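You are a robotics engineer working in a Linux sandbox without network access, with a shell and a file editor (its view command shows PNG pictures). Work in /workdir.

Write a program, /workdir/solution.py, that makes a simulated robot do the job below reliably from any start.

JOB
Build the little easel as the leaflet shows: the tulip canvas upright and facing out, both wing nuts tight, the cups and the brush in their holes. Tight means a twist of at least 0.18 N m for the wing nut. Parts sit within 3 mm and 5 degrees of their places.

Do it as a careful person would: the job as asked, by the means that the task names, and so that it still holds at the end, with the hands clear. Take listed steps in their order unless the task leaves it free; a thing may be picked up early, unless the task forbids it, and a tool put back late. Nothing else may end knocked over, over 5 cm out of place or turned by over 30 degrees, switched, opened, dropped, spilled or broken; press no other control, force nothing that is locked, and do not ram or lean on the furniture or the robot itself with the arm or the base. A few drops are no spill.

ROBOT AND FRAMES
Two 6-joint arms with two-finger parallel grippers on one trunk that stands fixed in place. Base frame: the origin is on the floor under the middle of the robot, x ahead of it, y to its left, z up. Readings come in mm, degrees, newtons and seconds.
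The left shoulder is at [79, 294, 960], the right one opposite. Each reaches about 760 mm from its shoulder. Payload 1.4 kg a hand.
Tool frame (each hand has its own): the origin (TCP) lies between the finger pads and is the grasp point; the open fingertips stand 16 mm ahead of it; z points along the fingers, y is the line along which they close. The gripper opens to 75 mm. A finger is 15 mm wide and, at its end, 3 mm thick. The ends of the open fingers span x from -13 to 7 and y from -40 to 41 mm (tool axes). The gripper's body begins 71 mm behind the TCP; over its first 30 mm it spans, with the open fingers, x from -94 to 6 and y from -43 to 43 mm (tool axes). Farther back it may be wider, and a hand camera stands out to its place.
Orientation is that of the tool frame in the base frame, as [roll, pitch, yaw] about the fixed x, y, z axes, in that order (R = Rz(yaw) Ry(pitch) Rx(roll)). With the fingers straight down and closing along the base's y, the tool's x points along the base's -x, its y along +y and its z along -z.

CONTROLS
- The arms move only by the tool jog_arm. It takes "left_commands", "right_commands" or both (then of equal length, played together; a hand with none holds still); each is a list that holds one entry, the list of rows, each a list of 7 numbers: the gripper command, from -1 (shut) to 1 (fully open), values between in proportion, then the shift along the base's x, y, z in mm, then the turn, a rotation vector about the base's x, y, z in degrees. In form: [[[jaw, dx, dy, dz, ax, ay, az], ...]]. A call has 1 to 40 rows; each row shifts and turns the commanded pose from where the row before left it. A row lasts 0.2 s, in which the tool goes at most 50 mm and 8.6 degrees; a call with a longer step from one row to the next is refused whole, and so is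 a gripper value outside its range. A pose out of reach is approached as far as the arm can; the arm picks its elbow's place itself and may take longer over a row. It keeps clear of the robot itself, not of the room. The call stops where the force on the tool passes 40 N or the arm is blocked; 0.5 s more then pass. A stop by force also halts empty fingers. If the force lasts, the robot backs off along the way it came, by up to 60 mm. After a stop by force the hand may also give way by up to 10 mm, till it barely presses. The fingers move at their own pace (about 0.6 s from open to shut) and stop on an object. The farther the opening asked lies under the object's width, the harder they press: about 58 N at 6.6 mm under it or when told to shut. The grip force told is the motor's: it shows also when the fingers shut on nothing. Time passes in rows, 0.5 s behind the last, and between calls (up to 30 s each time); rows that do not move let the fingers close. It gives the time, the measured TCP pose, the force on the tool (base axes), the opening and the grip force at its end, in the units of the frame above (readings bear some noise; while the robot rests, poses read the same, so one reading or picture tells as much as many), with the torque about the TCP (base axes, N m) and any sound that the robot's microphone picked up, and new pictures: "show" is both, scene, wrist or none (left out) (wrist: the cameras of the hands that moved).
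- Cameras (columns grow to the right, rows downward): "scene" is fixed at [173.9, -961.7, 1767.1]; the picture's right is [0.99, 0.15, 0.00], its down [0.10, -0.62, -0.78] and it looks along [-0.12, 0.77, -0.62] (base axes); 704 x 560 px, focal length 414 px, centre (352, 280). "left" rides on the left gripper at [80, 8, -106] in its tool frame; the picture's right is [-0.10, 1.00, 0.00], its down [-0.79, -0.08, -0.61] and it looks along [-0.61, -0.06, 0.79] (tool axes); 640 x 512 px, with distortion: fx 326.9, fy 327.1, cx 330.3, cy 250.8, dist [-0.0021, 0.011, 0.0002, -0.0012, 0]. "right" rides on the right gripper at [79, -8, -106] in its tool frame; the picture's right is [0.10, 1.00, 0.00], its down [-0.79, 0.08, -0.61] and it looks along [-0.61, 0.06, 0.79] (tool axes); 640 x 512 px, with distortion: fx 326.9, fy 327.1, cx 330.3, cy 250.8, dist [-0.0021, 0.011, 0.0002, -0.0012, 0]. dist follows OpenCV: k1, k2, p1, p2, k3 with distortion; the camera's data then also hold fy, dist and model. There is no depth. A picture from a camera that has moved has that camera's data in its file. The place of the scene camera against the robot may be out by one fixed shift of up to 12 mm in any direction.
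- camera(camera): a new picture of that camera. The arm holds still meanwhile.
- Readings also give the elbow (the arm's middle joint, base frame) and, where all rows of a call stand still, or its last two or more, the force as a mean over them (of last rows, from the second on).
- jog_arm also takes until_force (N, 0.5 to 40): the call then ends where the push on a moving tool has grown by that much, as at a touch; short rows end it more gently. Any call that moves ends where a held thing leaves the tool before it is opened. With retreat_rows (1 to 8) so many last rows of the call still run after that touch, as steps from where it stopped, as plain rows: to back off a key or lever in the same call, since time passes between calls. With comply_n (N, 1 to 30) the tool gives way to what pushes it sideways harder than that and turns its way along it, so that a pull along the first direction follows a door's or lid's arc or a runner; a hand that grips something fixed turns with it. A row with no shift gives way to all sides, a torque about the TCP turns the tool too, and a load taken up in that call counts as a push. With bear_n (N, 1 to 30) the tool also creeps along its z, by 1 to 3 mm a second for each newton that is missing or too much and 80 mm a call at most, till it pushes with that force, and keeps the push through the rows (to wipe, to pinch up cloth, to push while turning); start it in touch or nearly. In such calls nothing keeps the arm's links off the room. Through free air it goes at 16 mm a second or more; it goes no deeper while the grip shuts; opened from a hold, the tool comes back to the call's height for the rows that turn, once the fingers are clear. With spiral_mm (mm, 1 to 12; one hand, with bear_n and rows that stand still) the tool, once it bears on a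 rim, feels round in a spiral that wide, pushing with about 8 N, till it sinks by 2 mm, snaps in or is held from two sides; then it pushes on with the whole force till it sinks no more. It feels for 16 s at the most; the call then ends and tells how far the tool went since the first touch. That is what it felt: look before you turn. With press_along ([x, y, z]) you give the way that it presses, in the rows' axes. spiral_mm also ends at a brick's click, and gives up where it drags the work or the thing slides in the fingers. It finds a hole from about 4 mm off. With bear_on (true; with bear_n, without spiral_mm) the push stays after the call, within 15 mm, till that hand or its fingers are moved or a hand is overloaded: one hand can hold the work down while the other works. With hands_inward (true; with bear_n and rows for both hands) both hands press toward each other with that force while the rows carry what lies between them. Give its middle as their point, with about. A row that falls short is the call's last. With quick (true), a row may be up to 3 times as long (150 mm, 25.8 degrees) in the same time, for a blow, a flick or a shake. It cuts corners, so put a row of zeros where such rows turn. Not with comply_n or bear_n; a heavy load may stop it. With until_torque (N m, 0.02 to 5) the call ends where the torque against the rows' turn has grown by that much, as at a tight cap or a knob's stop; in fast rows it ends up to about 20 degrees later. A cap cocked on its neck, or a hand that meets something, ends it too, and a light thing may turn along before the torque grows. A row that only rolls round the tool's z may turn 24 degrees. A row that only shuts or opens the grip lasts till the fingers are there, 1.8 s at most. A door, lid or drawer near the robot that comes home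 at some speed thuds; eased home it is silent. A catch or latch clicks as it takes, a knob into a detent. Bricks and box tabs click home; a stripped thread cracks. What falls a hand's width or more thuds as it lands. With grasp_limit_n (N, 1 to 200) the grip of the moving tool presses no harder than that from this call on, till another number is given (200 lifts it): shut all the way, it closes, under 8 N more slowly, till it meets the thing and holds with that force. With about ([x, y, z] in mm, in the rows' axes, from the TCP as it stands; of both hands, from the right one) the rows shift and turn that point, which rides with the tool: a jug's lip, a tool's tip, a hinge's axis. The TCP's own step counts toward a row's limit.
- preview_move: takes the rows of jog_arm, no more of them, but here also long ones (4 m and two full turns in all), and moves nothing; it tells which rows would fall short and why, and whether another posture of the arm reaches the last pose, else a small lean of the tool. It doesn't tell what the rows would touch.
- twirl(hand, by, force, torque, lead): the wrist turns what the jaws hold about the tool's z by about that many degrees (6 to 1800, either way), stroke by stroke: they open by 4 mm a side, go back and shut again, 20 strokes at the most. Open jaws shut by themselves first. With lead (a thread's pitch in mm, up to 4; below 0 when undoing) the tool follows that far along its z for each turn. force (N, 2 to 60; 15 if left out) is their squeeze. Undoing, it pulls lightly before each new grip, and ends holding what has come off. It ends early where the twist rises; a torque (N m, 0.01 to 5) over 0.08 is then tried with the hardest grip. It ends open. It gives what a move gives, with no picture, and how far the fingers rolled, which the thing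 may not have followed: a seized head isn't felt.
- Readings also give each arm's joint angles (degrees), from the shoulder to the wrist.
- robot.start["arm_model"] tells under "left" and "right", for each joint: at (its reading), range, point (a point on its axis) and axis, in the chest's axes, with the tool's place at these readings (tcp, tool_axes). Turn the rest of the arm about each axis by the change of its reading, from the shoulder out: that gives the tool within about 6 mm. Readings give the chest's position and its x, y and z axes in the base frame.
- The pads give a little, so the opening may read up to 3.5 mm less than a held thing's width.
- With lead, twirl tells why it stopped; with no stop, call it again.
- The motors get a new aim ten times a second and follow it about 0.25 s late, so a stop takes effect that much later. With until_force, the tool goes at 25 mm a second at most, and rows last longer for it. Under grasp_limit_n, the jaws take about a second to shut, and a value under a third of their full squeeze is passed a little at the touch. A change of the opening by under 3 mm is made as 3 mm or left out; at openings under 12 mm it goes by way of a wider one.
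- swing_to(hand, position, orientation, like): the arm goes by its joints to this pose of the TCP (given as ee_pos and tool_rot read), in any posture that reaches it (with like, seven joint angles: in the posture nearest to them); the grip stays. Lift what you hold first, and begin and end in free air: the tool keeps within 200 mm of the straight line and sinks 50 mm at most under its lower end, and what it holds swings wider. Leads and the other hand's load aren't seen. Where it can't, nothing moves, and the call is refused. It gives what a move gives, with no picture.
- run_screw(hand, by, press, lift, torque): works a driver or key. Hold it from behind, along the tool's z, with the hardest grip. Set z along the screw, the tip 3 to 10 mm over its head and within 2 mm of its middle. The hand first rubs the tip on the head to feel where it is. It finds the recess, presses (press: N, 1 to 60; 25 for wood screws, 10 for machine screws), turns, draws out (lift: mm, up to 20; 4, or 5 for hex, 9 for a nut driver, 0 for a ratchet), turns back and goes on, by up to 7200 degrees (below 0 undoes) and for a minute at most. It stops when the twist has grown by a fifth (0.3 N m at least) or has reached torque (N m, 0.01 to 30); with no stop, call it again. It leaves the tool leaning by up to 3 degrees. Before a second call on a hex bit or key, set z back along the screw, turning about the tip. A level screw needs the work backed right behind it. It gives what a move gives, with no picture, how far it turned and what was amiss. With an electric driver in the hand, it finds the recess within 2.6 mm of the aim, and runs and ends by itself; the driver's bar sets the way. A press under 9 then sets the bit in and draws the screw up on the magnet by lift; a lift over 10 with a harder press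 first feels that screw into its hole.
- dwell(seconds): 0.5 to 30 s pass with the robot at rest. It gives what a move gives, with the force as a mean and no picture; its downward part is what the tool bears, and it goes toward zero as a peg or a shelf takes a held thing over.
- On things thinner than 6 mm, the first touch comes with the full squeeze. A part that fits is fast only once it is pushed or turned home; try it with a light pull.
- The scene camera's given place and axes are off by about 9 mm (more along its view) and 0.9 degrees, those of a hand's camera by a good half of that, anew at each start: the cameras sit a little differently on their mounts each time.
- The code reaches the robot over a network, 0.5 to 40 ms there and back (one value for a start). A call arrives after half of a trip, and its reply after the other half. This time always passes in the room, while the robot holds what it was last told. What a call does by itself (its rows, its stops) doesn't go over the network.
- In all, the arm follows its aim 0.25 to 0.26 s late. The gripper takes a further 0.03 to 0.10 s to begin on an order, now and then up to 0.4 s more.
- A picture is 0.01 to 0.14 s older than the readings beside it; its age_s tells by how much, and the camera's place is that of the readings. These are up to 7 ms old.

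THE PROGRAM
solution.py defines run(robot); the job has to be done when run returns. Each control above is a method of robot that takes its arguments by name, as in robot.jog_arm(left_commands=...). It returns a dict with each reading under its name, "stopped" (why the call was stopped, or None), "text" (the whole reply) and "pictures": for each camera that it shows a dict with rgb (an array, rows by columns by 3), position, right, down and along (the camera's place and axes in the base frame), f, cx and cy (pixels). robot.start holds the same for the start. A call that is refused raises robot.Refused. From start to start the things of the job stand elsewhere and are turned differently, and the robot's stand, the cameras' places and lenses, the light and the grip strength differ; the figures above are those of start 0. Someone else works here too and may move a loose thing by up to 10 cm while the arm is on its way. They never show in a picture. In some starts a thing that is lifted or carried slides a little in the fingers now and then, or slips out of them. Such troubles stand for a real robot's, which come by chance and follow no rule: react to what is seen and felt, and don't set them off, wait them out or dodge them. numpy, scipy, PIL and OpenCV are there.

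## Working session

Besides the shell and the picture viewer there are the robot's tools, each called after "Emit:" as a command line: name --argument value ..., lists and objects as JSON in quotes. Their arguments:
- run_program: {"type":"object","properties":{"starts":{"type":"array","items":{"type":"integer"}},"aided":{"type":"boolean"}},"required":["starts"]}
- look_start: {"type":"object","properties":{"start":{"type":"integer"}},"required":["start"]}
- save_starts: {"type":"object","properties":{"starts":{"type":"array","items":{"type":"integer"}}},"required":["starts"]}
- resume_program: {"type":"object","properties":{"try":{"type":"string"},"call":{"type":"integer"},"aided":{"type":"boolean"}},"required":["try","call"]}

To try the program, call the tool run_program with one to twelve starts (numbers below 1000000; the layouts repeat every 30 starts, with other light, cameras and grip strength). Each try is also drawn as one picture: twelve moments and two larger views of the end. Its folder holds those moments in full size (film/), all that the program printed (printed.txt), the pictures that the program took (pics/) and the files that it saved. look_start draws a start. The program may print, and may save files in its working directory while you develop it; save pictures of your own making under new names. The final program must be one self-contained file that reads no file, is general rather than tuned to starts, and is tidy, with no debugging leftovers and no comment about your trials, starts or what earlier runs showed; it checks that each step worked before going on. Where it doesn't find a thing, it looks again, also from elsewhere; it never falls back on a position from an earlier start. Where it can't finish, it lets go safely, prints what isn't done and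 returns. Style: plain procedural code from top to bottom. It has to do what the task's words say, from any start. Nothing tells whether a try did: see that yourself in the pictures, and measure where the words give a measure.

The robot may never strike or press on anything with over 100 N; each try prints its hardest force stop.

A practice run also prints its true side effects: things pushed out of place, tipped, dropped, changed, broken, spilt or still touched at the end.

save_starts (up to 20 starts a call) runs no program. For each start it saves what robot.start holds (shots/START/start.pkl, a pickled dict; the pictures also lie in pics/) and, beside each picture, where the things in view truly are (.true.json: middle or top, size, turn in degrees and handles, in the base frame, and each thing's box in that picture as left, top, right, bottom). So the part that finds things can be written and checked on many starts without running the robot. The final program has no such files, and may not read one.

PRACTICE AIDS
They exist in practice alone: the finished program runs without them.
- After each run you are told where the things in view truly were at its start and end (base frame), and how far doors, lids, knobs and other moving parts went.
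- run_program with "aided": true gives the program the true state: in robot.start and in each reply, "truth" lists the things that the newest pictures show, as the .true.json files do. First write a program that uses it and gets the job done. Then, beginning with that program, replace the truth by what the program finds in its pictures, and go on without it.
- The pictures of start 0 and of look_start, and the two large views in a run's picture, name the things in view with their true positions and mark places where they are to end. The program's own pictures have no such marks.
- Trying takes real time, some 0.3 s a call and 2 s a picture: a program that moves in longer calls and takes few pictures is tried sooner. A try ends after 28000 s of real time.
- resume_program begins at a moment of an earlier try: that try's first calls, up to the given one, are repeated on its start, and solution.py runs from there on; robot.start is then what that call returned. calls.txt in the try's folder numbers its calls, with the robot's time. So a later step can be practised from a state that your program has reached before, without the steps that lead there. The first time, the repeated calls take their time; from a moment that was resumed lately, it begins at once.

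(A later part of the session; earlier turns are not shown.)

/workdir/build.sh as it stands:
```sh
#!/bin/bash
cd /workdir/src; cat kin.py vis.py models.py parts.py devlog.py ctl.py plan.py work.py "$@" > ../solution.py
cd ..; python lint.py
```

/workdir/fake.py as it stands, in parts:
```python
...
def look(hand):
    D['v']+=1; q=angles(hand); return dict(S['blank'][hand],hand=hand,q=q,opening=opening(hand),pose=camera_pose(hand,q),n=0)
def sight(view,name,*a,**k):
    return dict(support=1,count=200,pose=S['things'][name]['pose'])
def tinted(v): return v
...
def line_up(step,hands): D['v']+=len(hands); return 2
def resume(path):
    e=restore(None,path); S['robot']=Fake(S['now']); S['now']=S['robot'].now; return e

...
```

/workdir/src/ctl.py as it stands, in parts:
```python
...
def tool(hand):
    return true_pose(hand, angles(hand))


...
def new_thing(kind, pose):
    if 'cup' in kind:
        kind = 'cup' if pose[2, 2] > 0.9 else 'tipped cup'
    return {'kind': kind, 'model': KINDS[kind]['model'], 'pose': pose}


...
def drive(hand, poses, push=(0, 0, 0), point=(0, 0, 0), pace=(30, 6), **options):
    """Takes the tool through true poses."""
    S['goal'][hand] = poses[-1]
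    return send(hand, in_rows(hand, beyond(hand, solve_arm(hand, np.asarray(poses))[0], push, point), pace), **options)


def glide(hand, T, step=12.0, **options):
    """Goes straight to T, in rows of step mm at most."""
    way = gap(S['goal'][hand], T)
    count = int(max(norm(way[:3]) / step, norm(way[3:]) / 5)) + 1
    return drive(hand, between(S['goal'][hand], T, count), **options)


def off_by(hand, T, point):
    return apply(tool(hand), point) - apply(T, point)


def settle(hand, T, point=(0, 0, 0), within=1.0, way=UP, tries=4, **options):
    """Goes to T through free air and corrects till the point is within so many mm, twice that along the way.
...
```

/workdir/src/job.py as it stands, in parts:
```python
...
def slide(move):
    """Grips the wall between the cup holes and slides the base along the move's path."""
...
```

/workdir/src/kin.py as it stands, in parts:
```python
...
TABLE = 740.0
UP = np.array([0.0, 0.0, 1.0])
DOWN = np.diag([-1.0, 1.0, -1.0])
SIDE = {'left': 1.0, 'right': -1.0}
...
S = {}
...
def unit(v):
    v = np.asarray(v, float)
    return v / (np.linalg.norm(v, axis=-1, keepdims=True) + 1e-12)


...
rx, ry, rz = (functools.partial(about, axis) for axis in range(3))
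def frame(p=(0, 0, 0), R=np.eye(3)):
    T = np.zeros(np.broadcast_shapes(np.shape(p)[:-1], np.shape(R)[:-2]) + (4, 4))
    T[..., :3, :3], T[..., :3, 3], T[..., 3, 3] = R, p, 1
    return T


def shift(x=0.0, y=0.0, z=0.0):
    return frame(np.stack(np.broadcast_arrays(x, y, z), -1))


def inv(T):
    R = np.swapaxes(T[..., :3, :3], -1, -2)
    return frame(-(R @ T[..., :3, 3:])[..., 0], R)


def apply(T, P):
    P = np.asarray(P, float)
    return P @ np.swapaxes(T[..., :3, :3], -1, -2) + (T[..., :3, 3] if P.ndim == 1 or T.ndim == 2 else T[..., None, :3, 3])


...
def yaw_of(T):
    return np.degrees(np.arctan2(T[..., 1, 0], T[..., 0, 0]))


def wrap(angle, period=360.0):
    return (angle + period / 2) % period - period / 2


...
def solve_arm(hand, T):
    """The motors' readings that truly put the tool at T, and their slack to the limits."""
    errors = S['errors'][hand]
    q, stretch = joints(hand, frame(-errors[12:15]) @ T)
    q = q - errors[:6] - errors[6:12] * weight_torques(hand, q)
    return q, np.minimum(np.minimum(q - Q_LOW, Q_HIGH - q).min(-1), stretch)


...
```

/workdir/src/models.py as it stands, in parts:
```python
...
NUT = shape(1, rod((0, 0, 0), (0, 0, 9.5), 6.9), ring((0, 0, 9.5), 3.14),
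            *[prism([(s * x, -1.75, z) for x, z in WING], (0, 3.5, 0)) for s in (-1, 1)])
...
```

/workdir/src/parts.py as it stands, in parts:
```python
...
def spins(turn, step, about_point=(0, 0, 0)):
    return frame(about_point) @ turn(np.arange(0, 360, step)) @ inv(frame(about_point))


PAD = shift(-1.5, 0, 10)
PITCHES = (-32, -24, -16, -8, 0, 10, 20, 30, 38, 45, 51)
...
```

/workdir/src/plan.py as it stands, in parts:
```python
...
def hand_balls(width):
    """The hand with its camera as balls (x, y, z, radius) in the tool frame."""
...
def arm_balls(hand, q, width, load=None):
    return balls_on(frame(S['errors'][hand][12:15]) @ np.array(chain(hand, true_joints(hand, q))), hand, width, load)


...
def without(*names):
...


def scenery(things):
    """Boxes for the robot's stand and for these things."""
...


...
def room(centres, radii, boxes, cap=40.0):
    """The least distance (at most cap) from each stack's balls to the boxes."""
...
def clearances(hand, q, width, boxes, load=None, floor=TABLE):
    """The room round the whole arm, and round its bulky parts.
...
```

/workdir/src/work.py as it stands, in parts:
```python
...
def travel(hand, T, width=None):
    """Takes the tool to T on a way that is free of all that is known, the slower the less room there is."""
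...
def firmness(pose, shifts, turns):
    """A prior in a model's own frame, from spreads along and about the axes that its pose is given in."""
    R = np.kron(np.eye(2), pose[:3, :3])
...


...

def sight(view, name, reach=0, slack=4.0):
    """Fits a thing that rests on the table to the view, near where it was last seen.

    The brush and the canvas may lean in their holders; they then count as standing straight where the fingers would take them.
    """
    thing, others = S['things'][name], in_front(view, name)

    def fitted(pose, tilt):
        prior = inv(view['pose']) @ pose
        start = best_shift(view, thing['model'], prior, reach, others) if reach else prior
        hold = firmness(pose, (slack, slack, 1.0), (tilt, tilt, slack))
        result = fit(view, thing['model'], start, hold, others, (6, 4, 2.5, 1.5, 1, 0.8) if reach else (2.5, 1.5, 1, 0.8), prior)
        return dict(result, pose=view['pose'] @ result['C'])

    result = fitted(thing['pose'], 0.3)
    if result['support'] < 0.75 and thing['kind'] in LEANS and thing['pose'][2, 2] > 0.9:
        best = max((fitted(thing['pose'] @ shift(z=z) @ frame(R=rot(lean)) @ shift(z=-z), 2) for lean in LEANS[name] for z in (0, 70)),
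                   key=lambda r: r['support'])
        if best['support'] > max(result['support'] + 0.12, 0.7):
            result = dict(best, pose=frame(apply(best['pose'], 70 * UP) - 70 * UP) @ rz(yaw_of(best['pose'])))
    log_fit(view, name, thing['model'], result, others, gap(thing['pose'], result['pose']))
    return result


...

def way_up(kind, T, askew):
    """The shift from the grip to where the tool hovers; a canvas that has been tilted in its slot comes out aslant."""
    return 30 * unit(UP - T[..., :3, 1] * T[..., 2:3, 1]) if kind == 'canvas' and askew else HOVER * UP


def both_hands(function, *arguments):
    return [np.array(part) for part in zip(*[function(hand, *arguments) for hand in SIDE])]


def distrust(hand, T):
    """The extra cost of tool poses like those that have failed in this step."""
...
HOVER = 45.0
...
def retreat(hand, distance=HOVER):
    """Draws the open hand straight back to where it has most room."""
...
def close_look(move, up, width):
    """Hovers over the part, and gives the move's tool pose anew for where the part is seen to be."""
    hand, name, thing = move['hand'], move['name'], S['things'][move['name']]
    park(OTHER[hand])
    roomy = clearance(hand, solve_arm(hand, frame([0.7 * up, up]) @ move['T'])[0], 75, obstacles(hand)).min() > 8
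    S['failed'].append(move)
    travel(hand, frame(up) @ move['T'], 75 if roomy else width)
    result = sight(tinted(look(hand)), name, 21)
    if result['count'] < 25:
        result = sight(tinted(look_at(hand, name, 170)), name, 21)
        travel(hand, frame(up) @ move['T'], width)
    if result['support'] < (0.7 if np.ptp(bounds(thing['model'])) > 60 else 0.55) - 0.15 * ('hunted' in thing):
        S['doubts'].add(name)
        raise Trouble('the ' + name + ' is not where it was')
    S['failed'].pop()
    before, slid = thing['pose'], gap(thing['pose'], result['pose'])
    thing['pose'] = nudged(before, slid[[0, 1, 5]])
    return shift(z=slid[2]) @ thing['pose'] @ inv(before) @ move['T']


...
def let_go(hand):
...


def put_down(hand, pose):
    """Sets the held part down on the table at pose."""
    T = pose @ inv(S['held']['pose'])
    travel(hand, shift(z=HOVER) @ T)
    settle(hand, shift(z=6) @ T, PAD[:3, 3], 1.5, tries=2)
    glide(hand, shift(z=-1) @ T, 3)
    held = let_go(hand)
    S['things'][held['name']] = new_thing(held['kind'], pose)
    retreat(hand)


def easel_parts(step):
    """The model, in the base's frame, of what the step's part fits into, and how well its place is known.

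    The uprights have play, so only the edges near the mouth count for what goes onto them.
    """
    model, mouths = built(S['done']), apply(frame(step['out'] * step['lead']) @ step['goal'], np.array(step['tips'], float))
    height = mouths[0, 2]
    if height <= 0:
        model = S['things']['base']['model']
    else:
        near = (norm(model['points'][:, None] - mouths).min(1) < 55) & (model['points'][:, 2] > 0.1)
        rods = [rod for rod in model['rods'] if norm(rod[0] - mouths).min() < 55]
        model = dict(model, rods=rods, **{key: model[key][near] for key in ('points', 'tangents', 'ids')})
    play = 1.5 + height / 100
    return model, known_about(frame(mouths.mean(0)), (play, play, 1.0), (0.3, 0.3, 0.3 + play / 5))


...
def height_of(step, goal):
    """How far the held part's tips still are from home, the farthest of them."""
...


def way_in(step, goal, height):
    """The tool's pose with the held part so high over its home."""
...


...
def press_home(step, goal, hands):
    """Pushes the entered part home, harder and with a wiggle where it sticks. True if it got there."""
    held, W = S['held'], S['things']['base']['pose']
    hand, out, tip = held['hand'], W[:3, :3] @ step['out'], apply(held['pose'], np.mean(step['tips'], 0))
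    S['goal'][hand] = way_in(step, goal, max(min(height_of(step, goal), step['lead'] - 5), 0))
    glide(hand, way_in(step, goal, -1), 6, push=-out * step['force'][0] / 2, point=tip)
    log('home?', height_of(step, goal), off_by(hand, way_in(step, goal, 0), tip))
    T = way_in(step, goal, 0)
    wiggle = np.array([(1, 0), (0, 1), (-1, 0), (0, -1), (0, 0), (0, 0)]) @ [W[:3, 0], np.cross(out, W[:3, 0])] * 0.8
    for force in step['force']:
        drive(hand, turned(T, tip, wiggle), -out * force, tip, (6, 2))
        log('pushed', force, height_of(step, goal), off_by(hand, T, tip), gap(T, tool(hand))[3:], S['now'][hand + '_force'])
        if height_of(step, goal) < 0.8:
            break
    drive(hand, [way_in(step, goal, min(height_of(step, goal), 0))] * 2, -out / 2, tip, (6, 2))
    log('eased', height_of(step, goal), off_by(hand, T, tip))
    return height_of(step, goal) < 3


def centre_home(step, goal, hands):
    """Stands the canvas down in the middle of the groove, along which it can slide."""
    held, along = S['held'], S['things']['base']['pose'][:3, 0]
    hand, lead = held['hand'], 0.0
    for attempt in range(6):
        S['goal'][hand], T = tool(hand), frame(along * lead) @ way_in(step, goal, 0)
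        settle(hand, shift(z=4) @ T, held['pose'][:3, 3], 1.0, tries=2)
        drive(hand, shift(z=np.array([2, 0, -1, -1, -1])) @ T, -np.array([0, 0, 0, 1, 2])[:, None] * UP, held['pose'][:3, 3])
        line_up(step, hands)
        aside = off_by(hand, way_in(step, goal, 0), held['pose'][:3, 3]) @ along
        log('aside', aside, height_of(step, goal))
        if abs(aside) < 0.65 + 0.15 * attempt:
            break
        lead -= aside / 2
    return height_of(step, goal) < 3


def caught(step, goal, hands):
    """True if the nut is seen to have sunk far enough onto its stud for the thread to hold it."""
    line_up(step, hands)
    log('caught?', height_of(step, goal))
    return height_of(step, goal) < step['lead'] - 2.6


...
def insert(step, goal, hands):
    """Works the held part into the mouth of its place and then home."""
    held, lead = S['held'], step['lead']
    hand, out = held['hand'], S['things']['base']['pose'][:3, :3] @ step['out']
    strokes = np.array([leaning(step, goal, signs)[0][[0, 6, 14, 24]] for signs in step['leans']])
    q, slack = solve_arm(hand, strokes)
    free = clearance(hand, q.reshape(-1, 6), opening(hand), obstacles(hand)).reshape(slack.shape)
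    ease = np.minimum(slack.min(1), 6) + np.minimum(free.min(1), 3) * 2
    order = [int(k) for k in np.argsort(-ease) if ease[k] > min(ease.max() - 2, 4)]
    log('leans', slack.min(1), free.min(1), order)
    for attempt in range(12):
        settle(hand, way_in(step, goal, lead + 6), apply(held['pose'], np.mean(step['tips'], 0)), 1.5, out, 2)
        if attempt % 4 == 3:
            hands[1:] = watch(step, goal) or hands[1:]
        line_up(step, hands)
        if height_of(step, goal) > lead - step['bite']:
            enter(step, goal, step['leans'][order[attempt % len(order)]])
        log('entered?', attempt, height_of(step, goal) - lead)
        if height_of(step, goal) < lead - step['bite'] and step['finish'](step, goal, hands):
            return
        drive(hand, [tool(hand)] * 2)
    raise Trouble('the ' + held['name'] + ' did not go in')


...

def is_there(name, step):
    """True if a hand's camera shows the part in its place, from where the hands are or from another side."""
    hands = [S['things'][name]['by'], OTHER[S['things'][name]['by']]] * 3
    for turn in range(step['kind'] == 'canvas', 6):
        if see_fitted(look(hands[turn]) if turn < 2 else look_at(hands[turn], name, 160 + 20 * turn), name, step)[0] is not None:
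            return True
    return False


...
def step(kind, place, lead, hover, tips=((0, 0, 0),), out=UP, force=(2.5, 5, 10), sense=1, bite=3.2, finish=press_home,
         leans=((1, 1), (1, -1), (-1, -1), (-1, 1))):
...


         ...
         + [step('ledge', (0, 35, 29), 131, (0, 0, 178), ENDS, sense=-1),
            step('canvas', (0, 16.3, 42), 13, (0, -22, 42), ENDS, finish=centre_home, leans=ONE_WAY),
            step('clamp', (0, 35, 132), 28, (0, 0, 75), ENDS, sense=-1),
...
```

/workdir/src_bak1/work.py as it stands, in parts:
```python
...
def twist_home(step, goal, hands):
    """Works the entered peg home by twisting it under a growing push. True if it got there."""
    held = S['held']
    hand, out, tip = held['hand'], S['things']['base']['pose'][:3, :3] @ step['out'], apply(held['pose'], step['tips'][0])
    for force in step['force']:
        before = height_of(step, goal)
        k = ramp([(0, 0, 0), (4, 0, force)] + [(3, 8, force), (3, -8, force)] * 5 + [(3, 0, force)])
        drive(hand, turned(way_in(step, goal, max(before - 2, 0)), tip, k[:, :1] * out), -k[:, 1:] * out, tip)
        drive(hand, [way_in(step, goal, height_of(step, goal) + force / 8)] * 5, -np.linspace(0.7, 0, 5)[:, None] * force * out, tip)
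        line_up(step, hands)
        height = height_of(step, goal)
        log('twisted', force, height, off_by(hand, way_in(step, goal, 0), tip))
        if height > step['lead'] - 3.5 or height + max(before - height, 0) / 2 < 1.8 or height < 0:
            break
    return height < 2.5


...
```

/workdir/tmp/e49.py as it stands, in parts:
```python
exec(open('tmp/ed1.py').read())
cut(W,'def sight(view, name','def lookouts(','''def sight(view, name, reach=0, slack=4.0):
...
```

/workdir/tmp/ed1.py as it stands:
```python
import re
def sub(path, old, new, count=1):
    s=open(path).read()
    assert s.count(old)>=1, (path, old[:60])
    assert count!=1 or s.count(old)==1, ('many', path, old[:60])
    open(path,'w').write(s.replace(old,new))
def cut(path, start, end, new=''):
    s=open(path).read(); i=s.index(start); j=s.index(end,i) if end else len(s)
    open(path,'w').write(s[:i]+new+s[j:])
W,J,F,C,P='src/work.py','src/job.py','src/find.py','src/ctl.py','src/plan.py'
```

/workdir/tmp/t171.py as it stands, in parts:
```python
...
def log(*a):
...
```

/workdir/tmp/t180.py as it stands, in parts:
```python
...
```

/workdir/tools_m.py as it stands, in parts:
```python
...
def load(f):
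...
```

```bash
cd /workdir && export OMP_NUM_THREADS=1 && cp -r src src_bak8 && cat > tmp/e200.py <<'E'
exec(open('tmp/ed1.py').read())
# 1 staged press
sub(W,'''    S['goal'][hand] = way_in(step, goal, max(min(height_of(step, goal), step['lead'] - 5), 0))
    glide(hand, way_in(step, goal, -1), 6, push=-out * step['force'][0] / 2, point=tip)
    log('home?', height_of(step, goal), off_by(hand, way_in(step, goal, 0), tip))
''','''    before = height_of(step, goal)
    S['goal'][hand] = way_in(step, goal, max(min(before, step['lead'] - 5), 0))
    for height in [before - 12] * (before > 16) + [-1]:
        glide(hand, way_in(step, goal, height), 6, push=-out * step['force'][0] / 2, point=tip)
        log('home?', height_of(step, goal), off_by(hand, way_in(step, goal, 0), tip))
        if height_of(step, goal) > max(before - 4, 12):
            return False
''')
sub(W,'''    log('eased', height_of(step, goal), off_by(hand, T, tip))
    return height_of(step, goal) < 3
''','''    log('eased', height_of(step, goal), off_by(hand, T, tip))
    return height_of(step, goal) < (6.5 if step['kind'] in ('cup', 'brush') else 3.3)
''')
cut(W,'def put_down','def easel_parts','''def put_down(hand, pose):
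    """Sets the held part down on the table at pose; if it meets something early for the second time, it is left there."""
    held = S['held']
    T = pose @ inv(held['pose'])
    travel(hand, shift(z=HOVER) @ T)
    try:
        settle(hand, shift(z=6) @ T, PAD[:3, 3], 1.5, tries=2)
        glide(hand, shift(z=-1) @ T, 3)
    except Trouble:
        if S['held'] is None or 'balked' not in held:
            held['balked'] = True
            raise
        S['doubts'].add(held['name'])
    let_go(hand)
    S['things'][held['name']] = new_thing(held['kind'], pose)
    retreat(hand)


''')
# 2 slanted way up
cut(W,'def way_up','def both_hands','''def way_up(kind, T, askew):
    """The shift from the grip to where the tool hovers; it slants for a canvas tilted in its slot, and by the robot's platform."""
    across = T[..., :3, 1]
    if kind == 'canvas' and askew:
        return 30 * unit(UP - across * across[..., 2:])
    away = ([1, 0, 0] - across * across[..., :1]) * [1, 1, 0]
    return HOVER * unit(UP + away * np.clip((215 - T[..., 0, 3:]) / 50, 0, 1))


''')
# 3 brush
sub(W,'''name, step)[0] is not None:
            return True
    return False
''','''name, step)[0] is not None:
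            return step['kind'] != 'brush' or stands_straight(name)
    return False
''')
sub(W,'def is_there','''def stands_straight(name):
    """True unless one of the hands' cameras shows the brush leaning in its hole."""
    views = [tinted(look(hand)) for hand in SIDE]
    return all((view['pose'] @ sight(view, name, 4)['C'])[2, 2] > np.cos(np.radians(2.7)) for view in views)


def is_there''')
# 4 canvas
cut(W,'def centre_home','def caught','''def centre_home(step, goal, hands):
    """Stands the canvas down in the middle of the groove, along which it can slide. True if it got there."""
    held, along = S['held'], S['things']['base']['pose'][:3, 0]
    hand, lead, floor = held['hand'], 0.0, 0.0
    for attempt in range(10):
        S['goal'][hand], T = tool(hand), frame(along * lead) @ way_in(step, goal, floor)
        settle(hand, shift(z=4) @ T, held['pose'][:3, 3], 1.0, tries=2)
        drive(hand, shift(z=np.array([2, 0, -1, -1, -1])) @ T, -np.array([0, 0, 0, 1, 2])[:, None] * UP, held['pose'][:3, 3])
        line_up(step, hands)
        aside = off_by(hand, way_in(step, goal, 0), held['pose'][:3, 3]) @ along
        log('aside', aside, height_of(step, goal))
        if abs(aside) < 0.6 + 0.1 * attempt or height_of(step, goal) > 6.5:
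            return height_of(step, goal) < 6.5
        lead, floor = lead - aside / 2, np.clip(height_of(step, goal) - 1.5, 0, 3)
    return False


''')
sub(W,"step('canvas', (0, 16.3, 42)","step('canvas', (-0.7, 16.3, 42)")
# 5 close look
sub(W,'''def sight(view, name, reach=0, slack=4.0):''','''def sight(view, name, reach=0, slack=4.0, rise=1.0):''')
sub(W,"hold = firmness(pose, (slack, slack, 1.0), (tilt, tilt, slack))","hold = firmness(pose, (slack, slack, rise), (tilt, tilt, slack))")
sub(W,'''    result = sight(tinted(look(hand)), name, 21)
    if result['count'] < 25:
''','''    view = tinted(look(hand))
    result = sight(view, name, 21)
    if result['support'] < 0.7 and 'hunted' in thing:
        higher = sight(view, name, 36, 4, 7)
        result = higher if higher['support'] > max(result['support'] + 0.2, 0.65) else result
    if result['count'] < 25:
''')
sub(W,"if attempt % 4 == 3:","if attempt % 3 == 2:")
E
python tmp/e200.py && ./build.sh find.py job.py && cat tmp/t171.py && ls runs/047_start190/state_* | sed 's/.*state_//; s/.pk//' | sort -n | tr '\n' ' '; sed -i 's/st=best_shift.*/st=prior; r=sight(v,name,36,4,7)/; /^        r=fit/d' tmp/t180.py; python tmp/t180.py 047_start185 "peg 2" 366,388,397,406,429,437,373,444 | cut -c1-80
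```

```text
import sys
exec(open('/workdir/sim.py').read().split("if __name__")[0])
resume(sys.argv[1]); t0=time.time()
log0=log
def log(*a):
    if a[0]=='sites': print(round(time.time()-t0),S['done'],len(a)-1,sorted([x for x in a[1:] if 'inf' not in x],key=lambda s:float(s.split(':')[1]))[:6],flush=True)
    else: log0(*a)
try:
    while S['done']<len(STEPS): finish_step()
except Trouble as e: OUT.append('FAILED %s'%e)
print(S['site'][:2,3].round(),round(float(yaw_of(S['site']))),' '.join(OUT),'%.0fs'%(time.time()-t0))
51 69 86 99 115 130 143 144 160 173 188 189 205 225 243 266 281 299 315 331 350 368 385 401 431 432 447 472 473 490 505 506 520 535 536 551 583 584 601 616 617 632 646 797 798 366 left 128 0.93 [-0.46 -1.08 11.74 -0.08  0.06  0.96] px [0. 0.] believed [ 30
373 right 158 0.87 [ 1.71 -0.7  -1.55  0.07  0.06  1.15] px [0. 0.] believed [ 2
388 left 110 0.87 [ 0.28 -1.3  12.71 -0.11  0.01 -0.09] px [0. 0.] believed [ 27
397 left 131 0.89 [-0.7  -2.08 12.93 -0.11  0.01  0.38] px [0. 0.] believed [ 27
406 left 114 0.88 [ 1.31 -0.64 12.49 -0.09  0.03  0.94] px [0. 0.] believed [ 27
429 left 105 0.9 [ 0.61 -2.81 11.95 -0.14  0.06  0.28] px [0. 0.] believed [ 269
437 left 112 0.87 [-0.84 -3.18 12.03 -0.09  0.07  0.22] px [0. 0.] believed [ 27
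444 left 107 0.9 [ 1.4  -1.72 11.63 -0.16  0.09  0.55] px [0. 0.] believed [ 267
```

```bash
cd /workdir && export OMP_NUM_THREADS=1 && (timeout 560 python tmp/t171.py runs/047_start190/state_797.pk 2>&1 | tail -3 | cut -c1-600) & cd /workdir && (timeout 560 python tmp/t171.py runs/047_start190/state_51.pk 2>&1 | tail -3 | cut -c1-900); wait
```

```text
[404.  43.] -108 mv(nut 2 l inf) [the nut 2 is out of reach] mv(nut 2 l inf) [the nut 2 is out of reach] mv(nut 2 l inf) [the nut 2 is out of reach] FAILED the nut 2 is out of reach 343s
```

```bash
cd /workdir && export OMP_NUM_THREADS=1 && sed -n 1,60p sim.py | cut -c1-220; cat src/plan.py | sed -n 1,80p
```

```text
# offline planning test: python sim.py 0,1,2 [v]
exec(open('/workdir/fake.py').read())
def layout(k):
    now={'time':0}
    for h in SIDE:
        P=posture(h,250,480,1000,30,10); now.update({h+'_ee_pos':P[:3,3],h+'_tool_rot':Rotation.from_matrix(P[:3,:3]).as_euler('xyz',degrees=True),h+'_opening':75,h+'_gripper_force':0})
    begin(Fake(now)); S['things'],S['table']=pickle.load(open(f'layouts/{k}.pk','rb'))
    v=pickle.load(open('tmp/cal_35.pk','rb'))[2][-1]
    for h in SIDE: S['blank'][h]=dict({k:v[k] for k in ('fx','fy','cx','cy','dist')},hand=h); S['blank'][h]['blocked']=np.zeros((512,640),np.uint8); S['blank'][h]['blocked']=cover(S['blank'][h],gripper(75),inv(S['mount']
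def follow_base(*a): return True
def is_there(*a): return True
def see_fitted(view,name,step):
    t=S['things'][name]; t['looks']=t.get('looks',0)+1
    return frame(step['out']*(14 if t['looks']==1 else 0))@step['goal'],S['things']['base']['pose']
def study_base(*a): pass
def screw_down(name,step):
    c=both_hands(wrench_costs,step,without(name))[0]; OUT.append('wrench%.0f/%.0f'%tuple(c)); assert np.isfinite(c.min()); return True
def hunt(name): S['doubts'].discard(name)
def insert(step,goal,hands): settle(hands[0],way_in(step,goal,step['lead'])); glide(hands[0],way_in(step,goal,{'washer':3,'peg':14}.get(step['kind'],0)))
def watch(*a): return []
OUT=[]
def log(*a):
    if VERB[0] and a[0] not in('  settle','gripped','lifted'): print(round(time.time()-t0),*[round(float(x),2) if isinstance(x,(float,np.floating)) else x for x in a],flush=True)
    if a[0]=='=== MOVE': OUT.append('mv(%s %s %.0f%s)'%(a[1],a[2][0],a[3],' a%d'%a[4] if a[4] else ' DRAG%s'%a[5][:2].round() if a[5] is not None and len(a[5])==3 else ''))
    if a[0]=='=== FIT': OUT.append('%s%s%.0f'%(a[1][:3],a[2][0].upper(),a[3]))
    if a[0]=='TROUBLE':
        OUT.append('[%s]'%a[1])
        if sum(o[0]=='[' for o in OUT)>2: raise a[1]
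    if a[0]=='pinch': OUT.append('pinch%.0f/%.0f'%tuple(a[1]))
    if a[0]=='slid': OUT.append('slide')
def plot(extra=()):
    im=np.full((400,700,3),255,np.uint8)
    def px(P): return np.int32(np.c_[350-P[:,1]/2,440-P[:,0]/2])
    for n,t in list(S['things'].items())+list(extra):
        for b in t['model']['solids'][:(1 if n=='leaflet' else 99)]: cv2.polylines(im,[cv2.convexHull(px(apply(t['pose'],b['corners'])))],True,(0,0,0) if n else (0,0,255),1)
        if n=='base':
            for c,a,r in BASE['rings']: cv2.circle(im,tuple(px(apply(t['pose'],[c]))[0].tolist()),int(r/2),(255,0,0),1)
        cv2.putText(im,n,tuple(px(t['pose'][None,:3,3])[0].tolist()),0,.35,(0,120,0))
    cv2.rectangle(im,(350-218,440-82),(350+218,400),(128,128,128),-1)
    for x in range(200,801,100): cv2.putText(im,str(x),(0,440-x//2),0,.3,(0,0,0))
    for y in range(-600,601,100): cv2.putText(im,str(y),(340-y//2,10),0,.3,(0,0,0))
    return im
if __name__=='__main__':
  VERB[0]=len(sys.argv)>2
  for k in map(int,sys.argv[1].split(',')):
    layout(k); t0=time.time(); OUT.clear()
    try:
        while S['done']<len(STEPS):
            if any(t["kind"]==STEPS[S['done']]['kind'] for t in S['things'].values()): finish_step()
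            else: S['done']+=1; S['things']['base']=easel(S['things']['base']['pose']); OUT.append('-')
    except Trouble as e: pickle.dump({k:v for k,v in S.items() if k!='robot'},open(f'tmp/fail{k}.pk','wb')); OUT.append('FAILED %s'%e)
    print(k,'site' in S and (S['site'][:2,3].round(),round(float(yaw_of(S['site'])))),' '.join(OUT),'%.0fs'%(time.time()-t0),flush=True)


# ---------------------------------------------------------------- keeping clear

def bounds(model):
    """The model's bodies as boxes (low and high corner) in its own frame."""
    return np.array([(body['corners'].min(0), body['corners'].max(0)) for body in model['solids']])


@functools.lru_cache(200)
def hand_balls(width):
    """The hand with its camera as balls (x, y, z, radius) in the tool frame."""
    rows = [(14.5, 1.5, -3.5, 2), (8, 2, -10, 3), (0, 2.8, -17, 3), (-10, 3.8, -25, 4), (-22, 6, -33, 3), (-35, 9, -41, 3),
            (-48, 11.5, -53, 3), (-66, 13, -80, 4)]
    balls = [(x, s * (width / 2 + r), z, r) for z, r, back, count in rows for x in np.linspace(back, 5.6 - r, count) for s in (-1, 1)]
    balls += [(x, y, -82, 21) for x in (-76, -44, -12) for y in (-27, 0, 27)]
    balls += [(-48, 0, -125, 40), (-46, 0, -160, 42), (0, 0, -122, 13), (25, 0, -122, 13), (50, 0, -122, 13)]
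    return np.array(balls)


def fill(model, size=17.0):
    """Balls that cover a model."""
    balls = []
    for low, high in bounds(model):
        counts = np.ceil((high - low) / size).astype(int)
        cell = (high - low) / counts
        balls += [(*(low + cell * (np.array(i) + 0.5)), norm(cell) / 2) for i in np.ndindex(*counts)]
    return np.array(balls)


def balls_on(links, hand, width, load=None):
    """The centres (stack, ball, xyz) and radii of the balls that make up an arm with these links, its hand and its load."""
    own = np.vstack([hand_balls(round(width)), [87, 9 * SIDE[hand], -115, 18]] + ([] if load is None else [load]))
    centres = [apply(links[6], own[:, :3]), apply(links[4], [(0, 0, 0), (52, 0, 0), (0, 0, 74)]),
               apply(links[2], [(0, 0, 0), (65, 0, 55), (125, 0, 60), (185, 0, 60)])]
    return np.concatenate(centres, -2), np.concatenate([own[:, 3], [42, 36, 45, 48, 42, 40, 40]])


def arm_balls(hand, q, width, load=None):
    return balls_on(frame(S['errors'][hand][12:15]) @ np.array(chain(hand, true_joints(hand, q))), hand, width, load)


def boxes_of(model, pose):
    return [(inv(pose), low, high) for low, high in bounds(model)]


def without(*names):
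    return {name: thing for name, thing in S['things'].items() if name not in names}


def scenery(things):
    """Boxes for the robot's stand and for these things."""
    boxes = [(np.eye(4), np.array(low, float), np.array(high, float)) for low, high in ROBOT]
    return boxes + [box for thing in things.values() for box in boxes_of(thing['model'], thing['pose'])]


def arm_boxes(hand, q, width=75, load=None, margin=0):
    centres, radii = arm_balls(hand, q, width, load)
    return [(np.eye(4), c - r - margin, c + r + margin) for c, r in zip(centres, radii) if r > 5]


def obstacles(hand):
    """All that an arm has to keep off just now, but the table top."""
    other = OTHER[hand]
    return scenery(S['things']) + S['keep_off'] + arm_boxes(other, angles(other), opening(other), load_of(other), 25)


def room(centres, radii, boxes, cap=40.0):
    """The least distance (at most cap) from each stack's balls to the boxes."""
    least = np.full(len(centres), cap)
    lows, highs = (centres - radii[:, None]).min(1) - cap, (centres + radii[:, None]).max(1) + cap
    for T, low, high in boxes:
        middle, half = apply(inv(T), (low + high) / 2), np.abs(T[:3, :3].T) @ (high - low) / 2
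        near = np.nonzero(((middle + half > lows) & (middle - half < highs)).all(1))[0]
        if len(near):
            out = np.abs(apply(T, centres[near]) - (low + high) / 2) - (high - low) / 2
            distance = norm(np.maximum(out, 0)) + np.minimum(out.max(-1), 0) - radii
            least[near] = np.minimum(least[near], distance.min(1))
    return least
```

```bash
cd /workdir && cat src/parts.py | cut -c1-230; grep -E "things|=== |sites" runs/047_start190/log.txt | cut -c1-900 | head -12
```

```text
LEAFLET = shape(8, outline([(-210, 0, 1), (210, 0, 1), (210, 167, 265), (-210, 167, 265)]),
                *[{'solids': [solid([(x, y, z) for x in (-210, 210) for z in (low, low + 33) for y in (0.63 * z + 1, 193)])]}
                  for low in range(0, 264, 33)])


def grips(spots, yaws, pitches, width, lying=np.eye(4), best=0, dip=0):
    """Ways to hold a part: the tool's pose in the part's frame, the width held and a cost.

    A spot is (x, y, height of the lowest fingertip corner, cost); with a pitch over 0 the hand leans to its camera's side.
    Before they shut, the fingers go down by a further dip, where they may touch what the part lies on.
    """
    found = []
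    for (x, y, z, cost), yaw, pitch in itertools.product(spots, yaws, pitches):
        p = np.radians(pitch)
        z = z + 6 * np.cos(p) + max(7 * np.sin(p), -3.5 * np.sin(p))
        pose = inv(lying) @ shift(x, y, z) @ rz(yaw) @ ry(-pitch) @ frame(R=DOWN) @ inv(PAD)
        found.append({'pose': pose, 'width': width, 'dip': dip, 'cost': cost + ((pitch - best) / 45) ** 2})
    return found


def spins(turn, step, about_point=(0, 0, 0)):
    return frame(about_point) @ turn(np.arange(0, 360, step)) @ inv(frame(about_point))


PAD = shift(-1.5, 0, 10)
PITCHES = (-32, -24, -16, -8, 0, 10, 20, 30, 38, 45, 51)
LYING = shift(z=7.8) @ ry(90)
ONLY = np.eye(4)[None]

# For each kind of part: its model, how it rests on the table, the turns that leave it the same, and the ways to hold it.
KINDS = {
    'base': dict(model=BASE, colour='wood', levels=(5, 24), weight=1.5, middle=(0, -50, -5), rest=shift(z=26), same=ONLY,
                 grips=grips([(0, -50, -10, 0)], (90, -90), PITCHES[1:], 58.5, best=15)),
    'upright': dict(model=UPRIGHT, colour='wood', levels=(3, 12), weight=0.33, middle=(0, 0, 70), rest=LYING, same=spins(rz, 180),
                    grips=grips([(z, 0, 2.5, abs(z - 70) / 80) for z in (45, 70, 95)], (0, 180), PITCHES + (42, 48), 15.6, LYING)
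                    + [grip for s in (-1, 1) for grip in grips([(3.9, 19 * s, 2.5, 2)], (90 * s,), (-40,) + PITCHES[:4], 7.4, LYING, -20)]),
    'peg': dict(model=PEG, colour='dark', levels=(4, 10), weight=0.03, middle=(0, -9, 0), rest=shift(z=7), same=spins(ry, 90),
                grips=grips([(0, -13, -4.8, 0)], (90, -90), PITCHES + (48,), 13.8)),
    'ledge': dict(model=LEDGE, colour='wood', levels=(3, 24), weight=1.3, middle=(0, -10, 12), rest=shift(), same=ONLY,
                  grips=grips([(x, -10.3, 9, abs(x) / 60) for x in (-78, -72, -35, 0, 35, 72, 78)], (0, 180), PITCHES + (48,), 50.8)),
    'canvas': dict(model=CANVAS, colour='paper', levels=(40, 75, 88), weight=0.6, middle=(0, 0, 45), rest=shift(), same=ONLY,
                   askew=(3, 6, 8, 10), grips=grips([(x, 0, 68, abs(x) / 40) for x in (-60, -45, -30, -20, -10, 0, 10, 20, 30, 45, 60)],
                                                    (0, 180), PITCHES + (60, 70), 12)),
    'clamp': dict(model=CLAMP, colour='dark', levels=(2, 10), weight=0.62, middle=(0, -15, 6), rest=shift(), same=ONLY,
                  grips=grips([(x, -14.6, 2.5, abs(x) / 30) for x in (-25, -12, 0, 12, 25)], (0, 180), PITCHES, 56)),
    'crossbar': dict(model=CROSSBAR, colour='wood', levels=(2, 10), weight=0.25, middle=(0, 0, 6), rest=shift(), same=spins(rz, 180),
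                     grips=grips([(x, 0, 2.5, abs(x) / 30) for x in (-25, -12, 0, 12, 25)], (0,), PITCHES, 22)),
    'washer': dict(model=WASHER, askew=(), colour='steel', levels=(1,), weight=0.04, force=20, middle=(0, 0, 1), rest=shift(),
                   same=spins(rz, 10), grips=grips([(0, 0, -3, 0)], (0,), (-16, -8, 0), 20, best=8, dip=1.5)
                   + grips([(1, 0, -4.5, 0)], (0,), (10, 20, 30, 38), 20, best=8, dip=1.5) + grips([(2, 0, 3, 4)], (0,), (5, 12, 20), 20, dip=5)),
    'nut': dict(model=NUT, colour='brass', levels=(4, 9), weight=0.15, middle=(0, 0, 7), rest=shift(), same=spins(rz, 180),
                grips=grips([(0, 0, 1.5, 0)], (0,), PITCHES[:6], 13.8, best=25) + grips([(1.2, 0, 1.5, 0)], (0,), PITCHES[6:], 13.8, best=25)),
    'cup': dict(model=CUP, askew=(), colour='blue', levels=(5, 38), weight=0.15, force=12, middle=(0, 0, 20), rest=shift(), same=spins(rz, 15),
                grips=grips([(0, 0, 25, 0)], (0,), PITCHES, 33, best=15)),
    'brush': dict(model=BRUSH, askew=(), colour='red', levels=(4,), weight=0.06, middle=(0, 0, 65), rest=shift(z=4.8) @ ry(90),
                  same=spins(rz, 15), grips=grips([(0, 0, 55, 0)], (0,), PITCHES, 9.6, best=30)),
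    'rack': dict(model=RACK, colour='wood', levels=(1, 7), rest=shift()),
    'stand': dict(model=joined((STAND, np.eye(4)), (CANVAS, shift(z=5))), sign=block(-50, 50, -21, -7, 0, 18), colour='wood',
                  levels=(3, 15), rest=shift()),
    'leaflet': dict(model=LEAFLET, colour='paper', levels=(0,), rest=shift()),
}
KINDS['tipped cup'] = dict(KINDS['cup'], askew=(8, 16, 25), levels=(10, 22), rest=shift(z=16.5) @ ry(90),
                           grips=grips([(26, 0, 7, 0)], (0, 180), PITCHES + (42, 48), 33, shift(z=16.5) @ ry(90)))
[51] things {'base': [471.0, 68.0, -86.0], 'leaflet': [607.0, 85.0, -86.0], 'ledge': [438.0, -345.0, 15.0], 'rack': [465.0, -131.0, 0.0], 'brush': [465.0, -131.0, 0.0], 'washer 1': [465.0, -186.0, 0.0], 'washer 2': [465.0, -231.0, 0.0], 'clamp': [365.0, 349.0, 89.0], 'upright 1': [222.0, 287.0, 85.0], 'upright 2': [305.0, 254.0, 90.0], 'crossbar': [268.0, -132.0, 156.0], 'stand': [475.0, 309.0, -90.0], 'canvas': [475.0, 309.0, -90.0], 'cup 1': [322.0, -222.0, 90.0], 'cup 2': [538.0, -237.0, -90.0], 'peg 1': [338.0, 65.0, -1.0], 'peg 2': [270.0, 60.0, 132.0], 'nut 1': [192.0, 52.0, -8.0], 'nut 2': [163.0, 117.0, 135.0]} [[ 136. -530.]
[51] sites [392.  50.] -85: 82.2 [392.  80.] -90: 84.1 [400. 110.] -100: inf [471.  68.] -86: inf [392.  50.] -90: 83.8 [392.  80.] -95: inf [415.  60.] -85: 86.8 [415.  90.] -85: inf [400. 110.] -105: inf [392.  50.] -80: 84.9 [415.  40.] -70: 86.2 [430.  70.] -105: inf [385.  50.] -110: inf [392.  80.] -100: inf [430. 100.] -105: inf [ 430. -170.] -90: 104.9 [430.  50.] -90: inf [392. 110.] -100: inf [400. 110.] -70: 95.6 [430.  80.] -80: inf [385.  80.] -75: inf [392.  20.] -110: inf [392.  40.] -80: 86.2 [415.  70.] -110: inf [385. -10.] -110: 85.3 [392.  80.] -105: inf [430. 100.] -110: inf [392.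 120.] -75: 97.8 [392. 110.] -105: inf [385.  50.] -105: inf [385.  20.] -105: inf [430.  80.] -75: 102.4 [415.  50.] -70: 89.6 [385.  70.] -70: inf [415. 100.] -70: 98.4 [385.  40.] -80: inf [430.  70.] -110: inf [400. 120.] -70: 99.1 [400. 110.] -110: inf [392.  80.] -110: inf [430. 100.] 
[51] === MOVE peg 1 right 10.8 0.0 [ 500.98 -488.76]
[99] === MOVE nut 1 right 9.05 0.0 [ 281.78 -462.06]
[115] === FIT upright 2 left 1.72
[144] === MOVE upright 1 left 8.92 0.0 [236.02 339.3 ]
[160] === FIT upright 1 left 2.03
[189] === FIT peg 1 right 5.6
[243] sites [391.  56.] -89: inf [415.  50.] -90: inf [400.  80.] -90: inf [415. 100.] -90: inf [430.  70.] -90: inf [400.  40.] -70: inf [400.  40.] -110: 42.3 [415.  70.] -70: inf [385. 100.] -90: 51.6 [415.  70.] -110: 45.0 [385.  20.] -105: inf [385.  50.] -90: 49.1 [400. 100.] -70: inf [400. 100.] -110: 54.2 [430.  50.] -70: inf [385.  70.] -110: inf [385.  80.] -70: inf [430.  80.] -90: inf [392. 130.] -75: 62.3 [430. 100.] -110: 55.3
[281] === MOVE peg 2 left 9.99 0.0 [412.13 488.3 ]
[299] === MOVE crossbar right 12.16 0.0 [ 392.96 -466.99]
[315] === FIT peg 2 left 5.36
```

```bash
cd /workdir && export OMP_NUM_THREADS=1 && sed -n 80,134p src/plan.py; grep -n "^ROBOT" -A4 src/*.py | cut -c1-250; grep -n "^Q_LOW\|^Q_HIGH" src/kin.py; python - <<'E'
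import json,glob
for f in glob.glob('shots/10/**/*scene*.true.json',recursive=True):
    d=json.load(open(f)); d=d if isinstance(d,list) else d.get('things',d)
    for t in d:
        if 'nut' in t['name']: print(t)
E
grep -E "===|TROUBLE|pushed along" runs/046_start160/log.txt | grep -A12 -m1 "FIT nut" | cut -c1-120
```

```text
def clearances(hand, q, width, boxes, load=None, floor=TABLE):
    """The room round the whole arm, and round its bulky parts.

    The robot shuns its own body by its readings and as if its fingers were open, so that arm must be clear of it too.
    """
    centres, radii = arm_balls(hand, q, width, load)
    height, big = centres[..., 2] - radii - floor + np.where(radii < 4, 8, 0), radii > 12
    bulk = np.minimum(room(centres[:, big], radii[big], boxes), room(*balls_on(chain(hand, q), hand, 71), scenery({})))
    return np.min([room(centres[:, ~big], radii[~big], boxes), height.min(1), bulk], 0), bulk


def clearance(*arguments):
    return clearances(*arguments)[0]


def finely(path, step):
    """The path of joint angles cut up so that no point of the arm goes more than about step mm at a time."""
    return np.vstack([np.linspace(a, b, int(np.abs(b - a) @ LEVERS / step) + 2) for a, b in zip(path, path[1:])])


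def route(hand, start, goal, width, boxes, load=None):
    """Joint angles to pass on a free way from start to goal, or None. The room asked for grows away from both ends."""
    ends = np.array([start, goal])
    tight = np.minimum(clearance(hand, ends, width, boxes, load, TABLE + 35) - 1.5, 3)
    places = true_pose(hand, ends)
    chance = np.random.default_rng(0)

    def free(path, most):
        q = finely([start] + path, 14)
        gone = norm(true_pose(hand, q)[:, None, :3, 3] - places[:, :3, 3])
        needed = np.minimum(most, (tight + np.where(tight < 0, 0.15, most / 150) * gone).min(1))
        return all((clearance(hand, q[some], width, boxes, load, TABLE + 35) >= needed[some]).all()
                   for some in (slice(None, None, 7), slice(None)))

    def beside(T, offset):
        return np.clip(solve_arm(hand, frame(offset) @ T)[0], Q_LOW + 4, Q_HIGH - 4)

    def ways():
        yield [goal]
        for level in np.arange(places[:, 2, 3].min() + 40, 1180, 40):
            yield [beside(T, UP * (level - T[2, 3])) for T in places if level > T[2, 3]] + [goal]
        for attempt in range(300):
            first, last = (beside(T, chance.uniform([-80, -60, 0], [70, 60, 150]) * chance.uniform(0.2, 1)) for T in places)
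            middle = (first + last) / 2 + chance.normal(0, 1, 6) * [15, 15, 15, 20, 15, 20] - [0, 20, 0, 0, 0, 0]
            yield [first, np.clip(middle, Q_LOW + 4, Q_HIGH - 4), last, goal]

    return next((path for most in (22, 12, 6) for path in ways() if free(path, most)), None)


LEVERS = np.array([7, 7, 6, 4, 3, 2])
PLATFORM = block(-150, 163, -436, 436, 795, 860)
ROBOT = [((-150, -441, 790), (168, 441, 865)), ((-78, -78, 860), (78, 78, 1800)),
         ((-10, 230, 860), (130, 370, 1025)), ((-10, -370, 860), (130, -230, 1025))]
src/plan.py:133:ROBOT = [((-150, -441, 790), (168, 441, 865)), ((-78, -78, 860), (78, 78, 1800)),
src/plan.py-134-         ((-10, 230, 860), (130, 370, 1025)), ((-10, -370, 860), (130, -230, 1025))]
17:Q_LOW = np.array([-148.0, -88.0, 30.0, -88.0, 2.0, -118.0])
18:Q_HIGH = np.array([173.0, 118.0, 175.0, 88.0, 178.0, 118.0])
{'name': 'wing nut', 'centre': [194.0, 53.0, 748.0], 'size': [30.0, 14.0, 16.0], 'yaw': -7.0, 'tilt': 0, 'foot_top_z': [740.0, 756.0]}
[558] === FIT nut 1 left 5.06
[561] TROUBLE the nut 1 is not where it was 
[564] === FIT nut 1 left 6.81
[751] === MOVE nut 2 left 28.67 0.0 [ 11.69 -40.34   0.  ]
[754] TROUBLE the left arm was stopped on its way 
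[755] === MOVE nut 2 left inf 0.0 None
[755] TROUBLE the nut 2 is out of reach 
[756] === MOVE nut 2 left 29.26 0.0 [ 11.69 -40.34   0.  ]
[761] pushed along [ 11.69 -40.34   0.  ] [ -0.55 -30.81   7.22   1.94   3.14   0.47]
[766] === MOVE nut 2 left 28.54 0.0 [  9.8  -21.91   0.  ]
[769] TROUBLE the left arm was stopped on its way 
[770] === MOVE nut 2 left 27.2 0.0 [  9.8  -21.91   0.  ]
[779] pushed along [  9.8  -21.91   0.  ] [-1.39 -8.37 10.91  1.25  2.95  0.38]
```

```bash
cd /workdir && export OMP_NUM_THREADS=1 && cat > tmp/t184.py <<'E'
import sys
exec(open('/workdir/sim.py').read().split("if __name__")[0])
resume(sys.argv[1]); name=sys.argv[2]
th=S['things'][name]; print(th['pose'][:3,3],yaw_of(th['pose']))
boxes=scenery(without(name))
rng=np.random.default_rng(0)
for hand in SIDE:
    a=rng.uniform([-180,-65,-30],[180,70,30],(60000,3))
    R=rz(a[:,0])@ry(-a[:,1])@rx(a[:,2])@frame(R=DOWN)
    for width in (30,):
        balls=hand_balls(width); at=apply(R,balls[:,:3]); low=(at[...,2]-balls[:,3]).min(1)
        p=apply(R,PAD[:3,3]); T=frame(np.c_[th['pose'][0,3]-p[:,0],th['pose'][1,3]-p[:,1],TABLE+1.5-low])@R
        q,slack=solve_arm(hand,T); ok=slack>1
        fr,bulk=clearances(hand,q[ok],width,boxes)
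        true_only=room(*arm_balls(hand,q[ok],width),scenery({}))
        m=np.minimum(slack[ok],fr); padz=(apply(T,PAD[:3,3])[ok,2]-TABLE)
        print(hand,ok.sum(),(m>2).sum())
        for k in np.argsort(-m)[:14]: print('  ',a[ok][k].round(),'slack',slack[ok][k].round(1),'free',fr[k].round(1),'true',true_only[k].round(1),'padz',padz[k].round(1),'askew',wrap(np.degrees(np.arctan2(R[ok][k][1,1],R[ok][k][0,1]))-90-yaw_of(th['pose']),180).round(),q[ok][k].round())
E
python tmp/t184.py runs/047_start190/state_797.pk "nut 2"
```

```text
[162.72 117.11 740.  ] 135.46384904781416
left 34327 131
   [  2. -37.   3.] slack 42.3 free 8.2 true 13.4 padz 8.4 askew 45.0 [ 39.  45. 118.  46.  69.  33.]
   [  5. -37.  -2.] slack 47.3 free 7.8 true 12.9 padz 8.2 askew 51.0 [ 36.  44. 122.  41.  65.  34.]
   [  5. -37.  -0.] slack 46.3 free 7.7 true 13.1 padz 7.9 askew 49.0 [ 37.  44. 122.  42.  66.  34.]
   [  4. -36.   2.] slack 43.9 free 7.7 true 12.9 padz 8.3 askew 47.0 [ 38.  45. 120.  44.  68.  34.]
   [  3. -35.  -2.] slack 48.1 free 7.2 true 12.2 padz 8.2 askew 49.0 [ 37.  42. 123.  40.  66.  34.]
   [  4. -36.  -4.] slack 50.0 free 7.2 true 11.6 padz 8.8 askew 51.0 [ 35.  42. 125.  38.  64.  34.]
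   [ -1. -37.   3.] slack 41.0 free 6.9 true 13.9 padz 8.5 askew 42.0 [ 40.  46. 117.  47.  69.  32.]
   [  5. -36.   0.] slack 47.0 free 6.8 true 12.4 padz 7.8 askew 50.0 [ 37.  43. 122.  41.  66.  35.]
   [  1. -35.  -8.] slack 48.8 free 6.7 true 11.7 padz 9.7 askew 50.0 [ 35.  41. 126.  36.  63.  31.]
   [  3. -36.  -9.] slack 47.5 free 6.5 true 11.0 padz 9.9 askew 53.0 [ 34.  40. 128.  35.  62.  32.]
   [  2. -34.   9.] slack 39.3 free 6.5 true 10.4 padz 10.0 askew 42.0 [ 43.  45. 116.  49.  73.  36.]
   [ -3. -37.  -7.] slack 46.2 free 5.9 true 12.6 padz 9.4 askew 45.0 [ 36.  44. 121.  42.  64.  27.]
   [  1. -34.   4.] slack 43.5 free 5.9 true 11.6 padz 8.8 askew 44.0 [ 41.  44. 119.  44.  71.  35.]
   [ -1. -35.  -5.] slack 49.2 free 5.8 true 11.8 padz 9.1 askew 47.0 [ 37.  42. 124.  39.  65.  31.]
right 27802 58
   [ -2. -37.   2.] slack 19.5 free 7.3 true 13.8 padz 8.3 askew 41.0 [60. 70. 61. 66. 57. 57.]
   [  0. -37.   4.] slack 20.8 free 6.2 true 13.4 padz 8.8 askew 42.0 [60. 69. 62. 64. 57. 55.]
   [  0. -37.   6.] slack 23.8 free 5.8 true 13.1 padz 9.2 askew 41.0 [60. 67. 66. 61. 56. 56.]
   [ -0. -36.  10.] slack 33.1 free 5.4 true 12.4 padz 10.1 askew 38.0 [59. 63. 74. 52. 54. 58.]
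   [ -3. -36.  10.] slack 36.8 free 5.4 true 11.5 padz 10.1 askew 36.0 [59. 61. 78. 49. 53. 61.]
   [ -3. -38.  -1.] slack 13.3 free 5.4 true 14.7 padz 7.9 askew 42.0 [60. 74. 54. 73. 57. 55.]
   [ -4. -38.  -2.] slack 11.9 free 5.3 true 14.0 padz 8.3 askew 42.0 [60. 75. 52. 74. 57. 56.]
   [ -3. -34.  -5.] slack 10.6 free 5.3 true 11.3 padz 8.9 askew 44.0 [62. 74. 50. 76. 62. 57.]
   [ -2. -37.  -5.] slack 5.2 free 7.0 true 13.0 padz 9.0 askew 46.0 [61. 80. 41. 83. 61. 54.]
   [  2. -35.   1.] slack 13.9 free 5.1 true 12.7 padz 8.1 askew 46.0 [61. 72. 54. 71. 60. 54.]
   [  3. -36.   3.] slack 15.1 free 5.1 true 12.4 padz 8.5 askew 46.0 [61. 72. 56. 70. 59. 52.]
   [ -2. -38.   9.] slack 31.9 free 5.0 true 13.0 padz 9.8 askew 37.0 [59. 64. 73. 54. 53. 59.]
   [  6. -38.   3.] slack 8.8 free 5.0 true 13.1 padz 8.4 askew 48.0 [61. 77. 47. 77. 58. 49.]
   [ -2. -34.  14.] slack 45.6 free 4.9 true 9.7 padz 11.0 askew 34.0 [59. 58. 85. 41. 53. 63.]
```

```bash
cd /workdir && export OMP_NUM_THREADS=1 && cat > tmp/e201.py <<'E'
exec(open('tmp/ed1.py').read())
sub('src/parts.py','''    'nut': dict(model=NUT, colour='brass', levels=(4, 9), weight=0.15, middle=(0, 0, 7), rest=shift(), same=spins(rz, 180),
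                grips=grips([(0, 0, 1.5, 0)], (0,), PITCHES[:6], 13.8, best=25) + grips([(1.2, 0, 1.5, 0)], (0,), PITCHES[6:], 13.8, best=25)),
''','''    'nut': dict(model=NUT, askew=(8, 16, 25, 35, 45), colour='brass', levels=(4, 9), weight=0.15, middle=(0, 0, 7), rest=shift(),
                same=spins(rz, 180), grips=grips([(0, 0, 1.5, 0)], (0,), (-37,) + PITCHES[:6], 13.8, best=25)
                + grips([(1.2, 0, 1.5, 0)], (0,), PITCHES[6:], 13.8, best=25)),
''')
E
python tmp/e201.py && ./build.sh find.py job.py && (timeout 500 python tmp/t171.py runs/047_start190/state_797.pk 2>&1 | tail -3 | cut -c1-600) 
```

```text
[404.  43.] -108 mv(nut 2 l 17 a45) nutL2 wrench1/1 cupR2 cupL2 bruR1 8s
```

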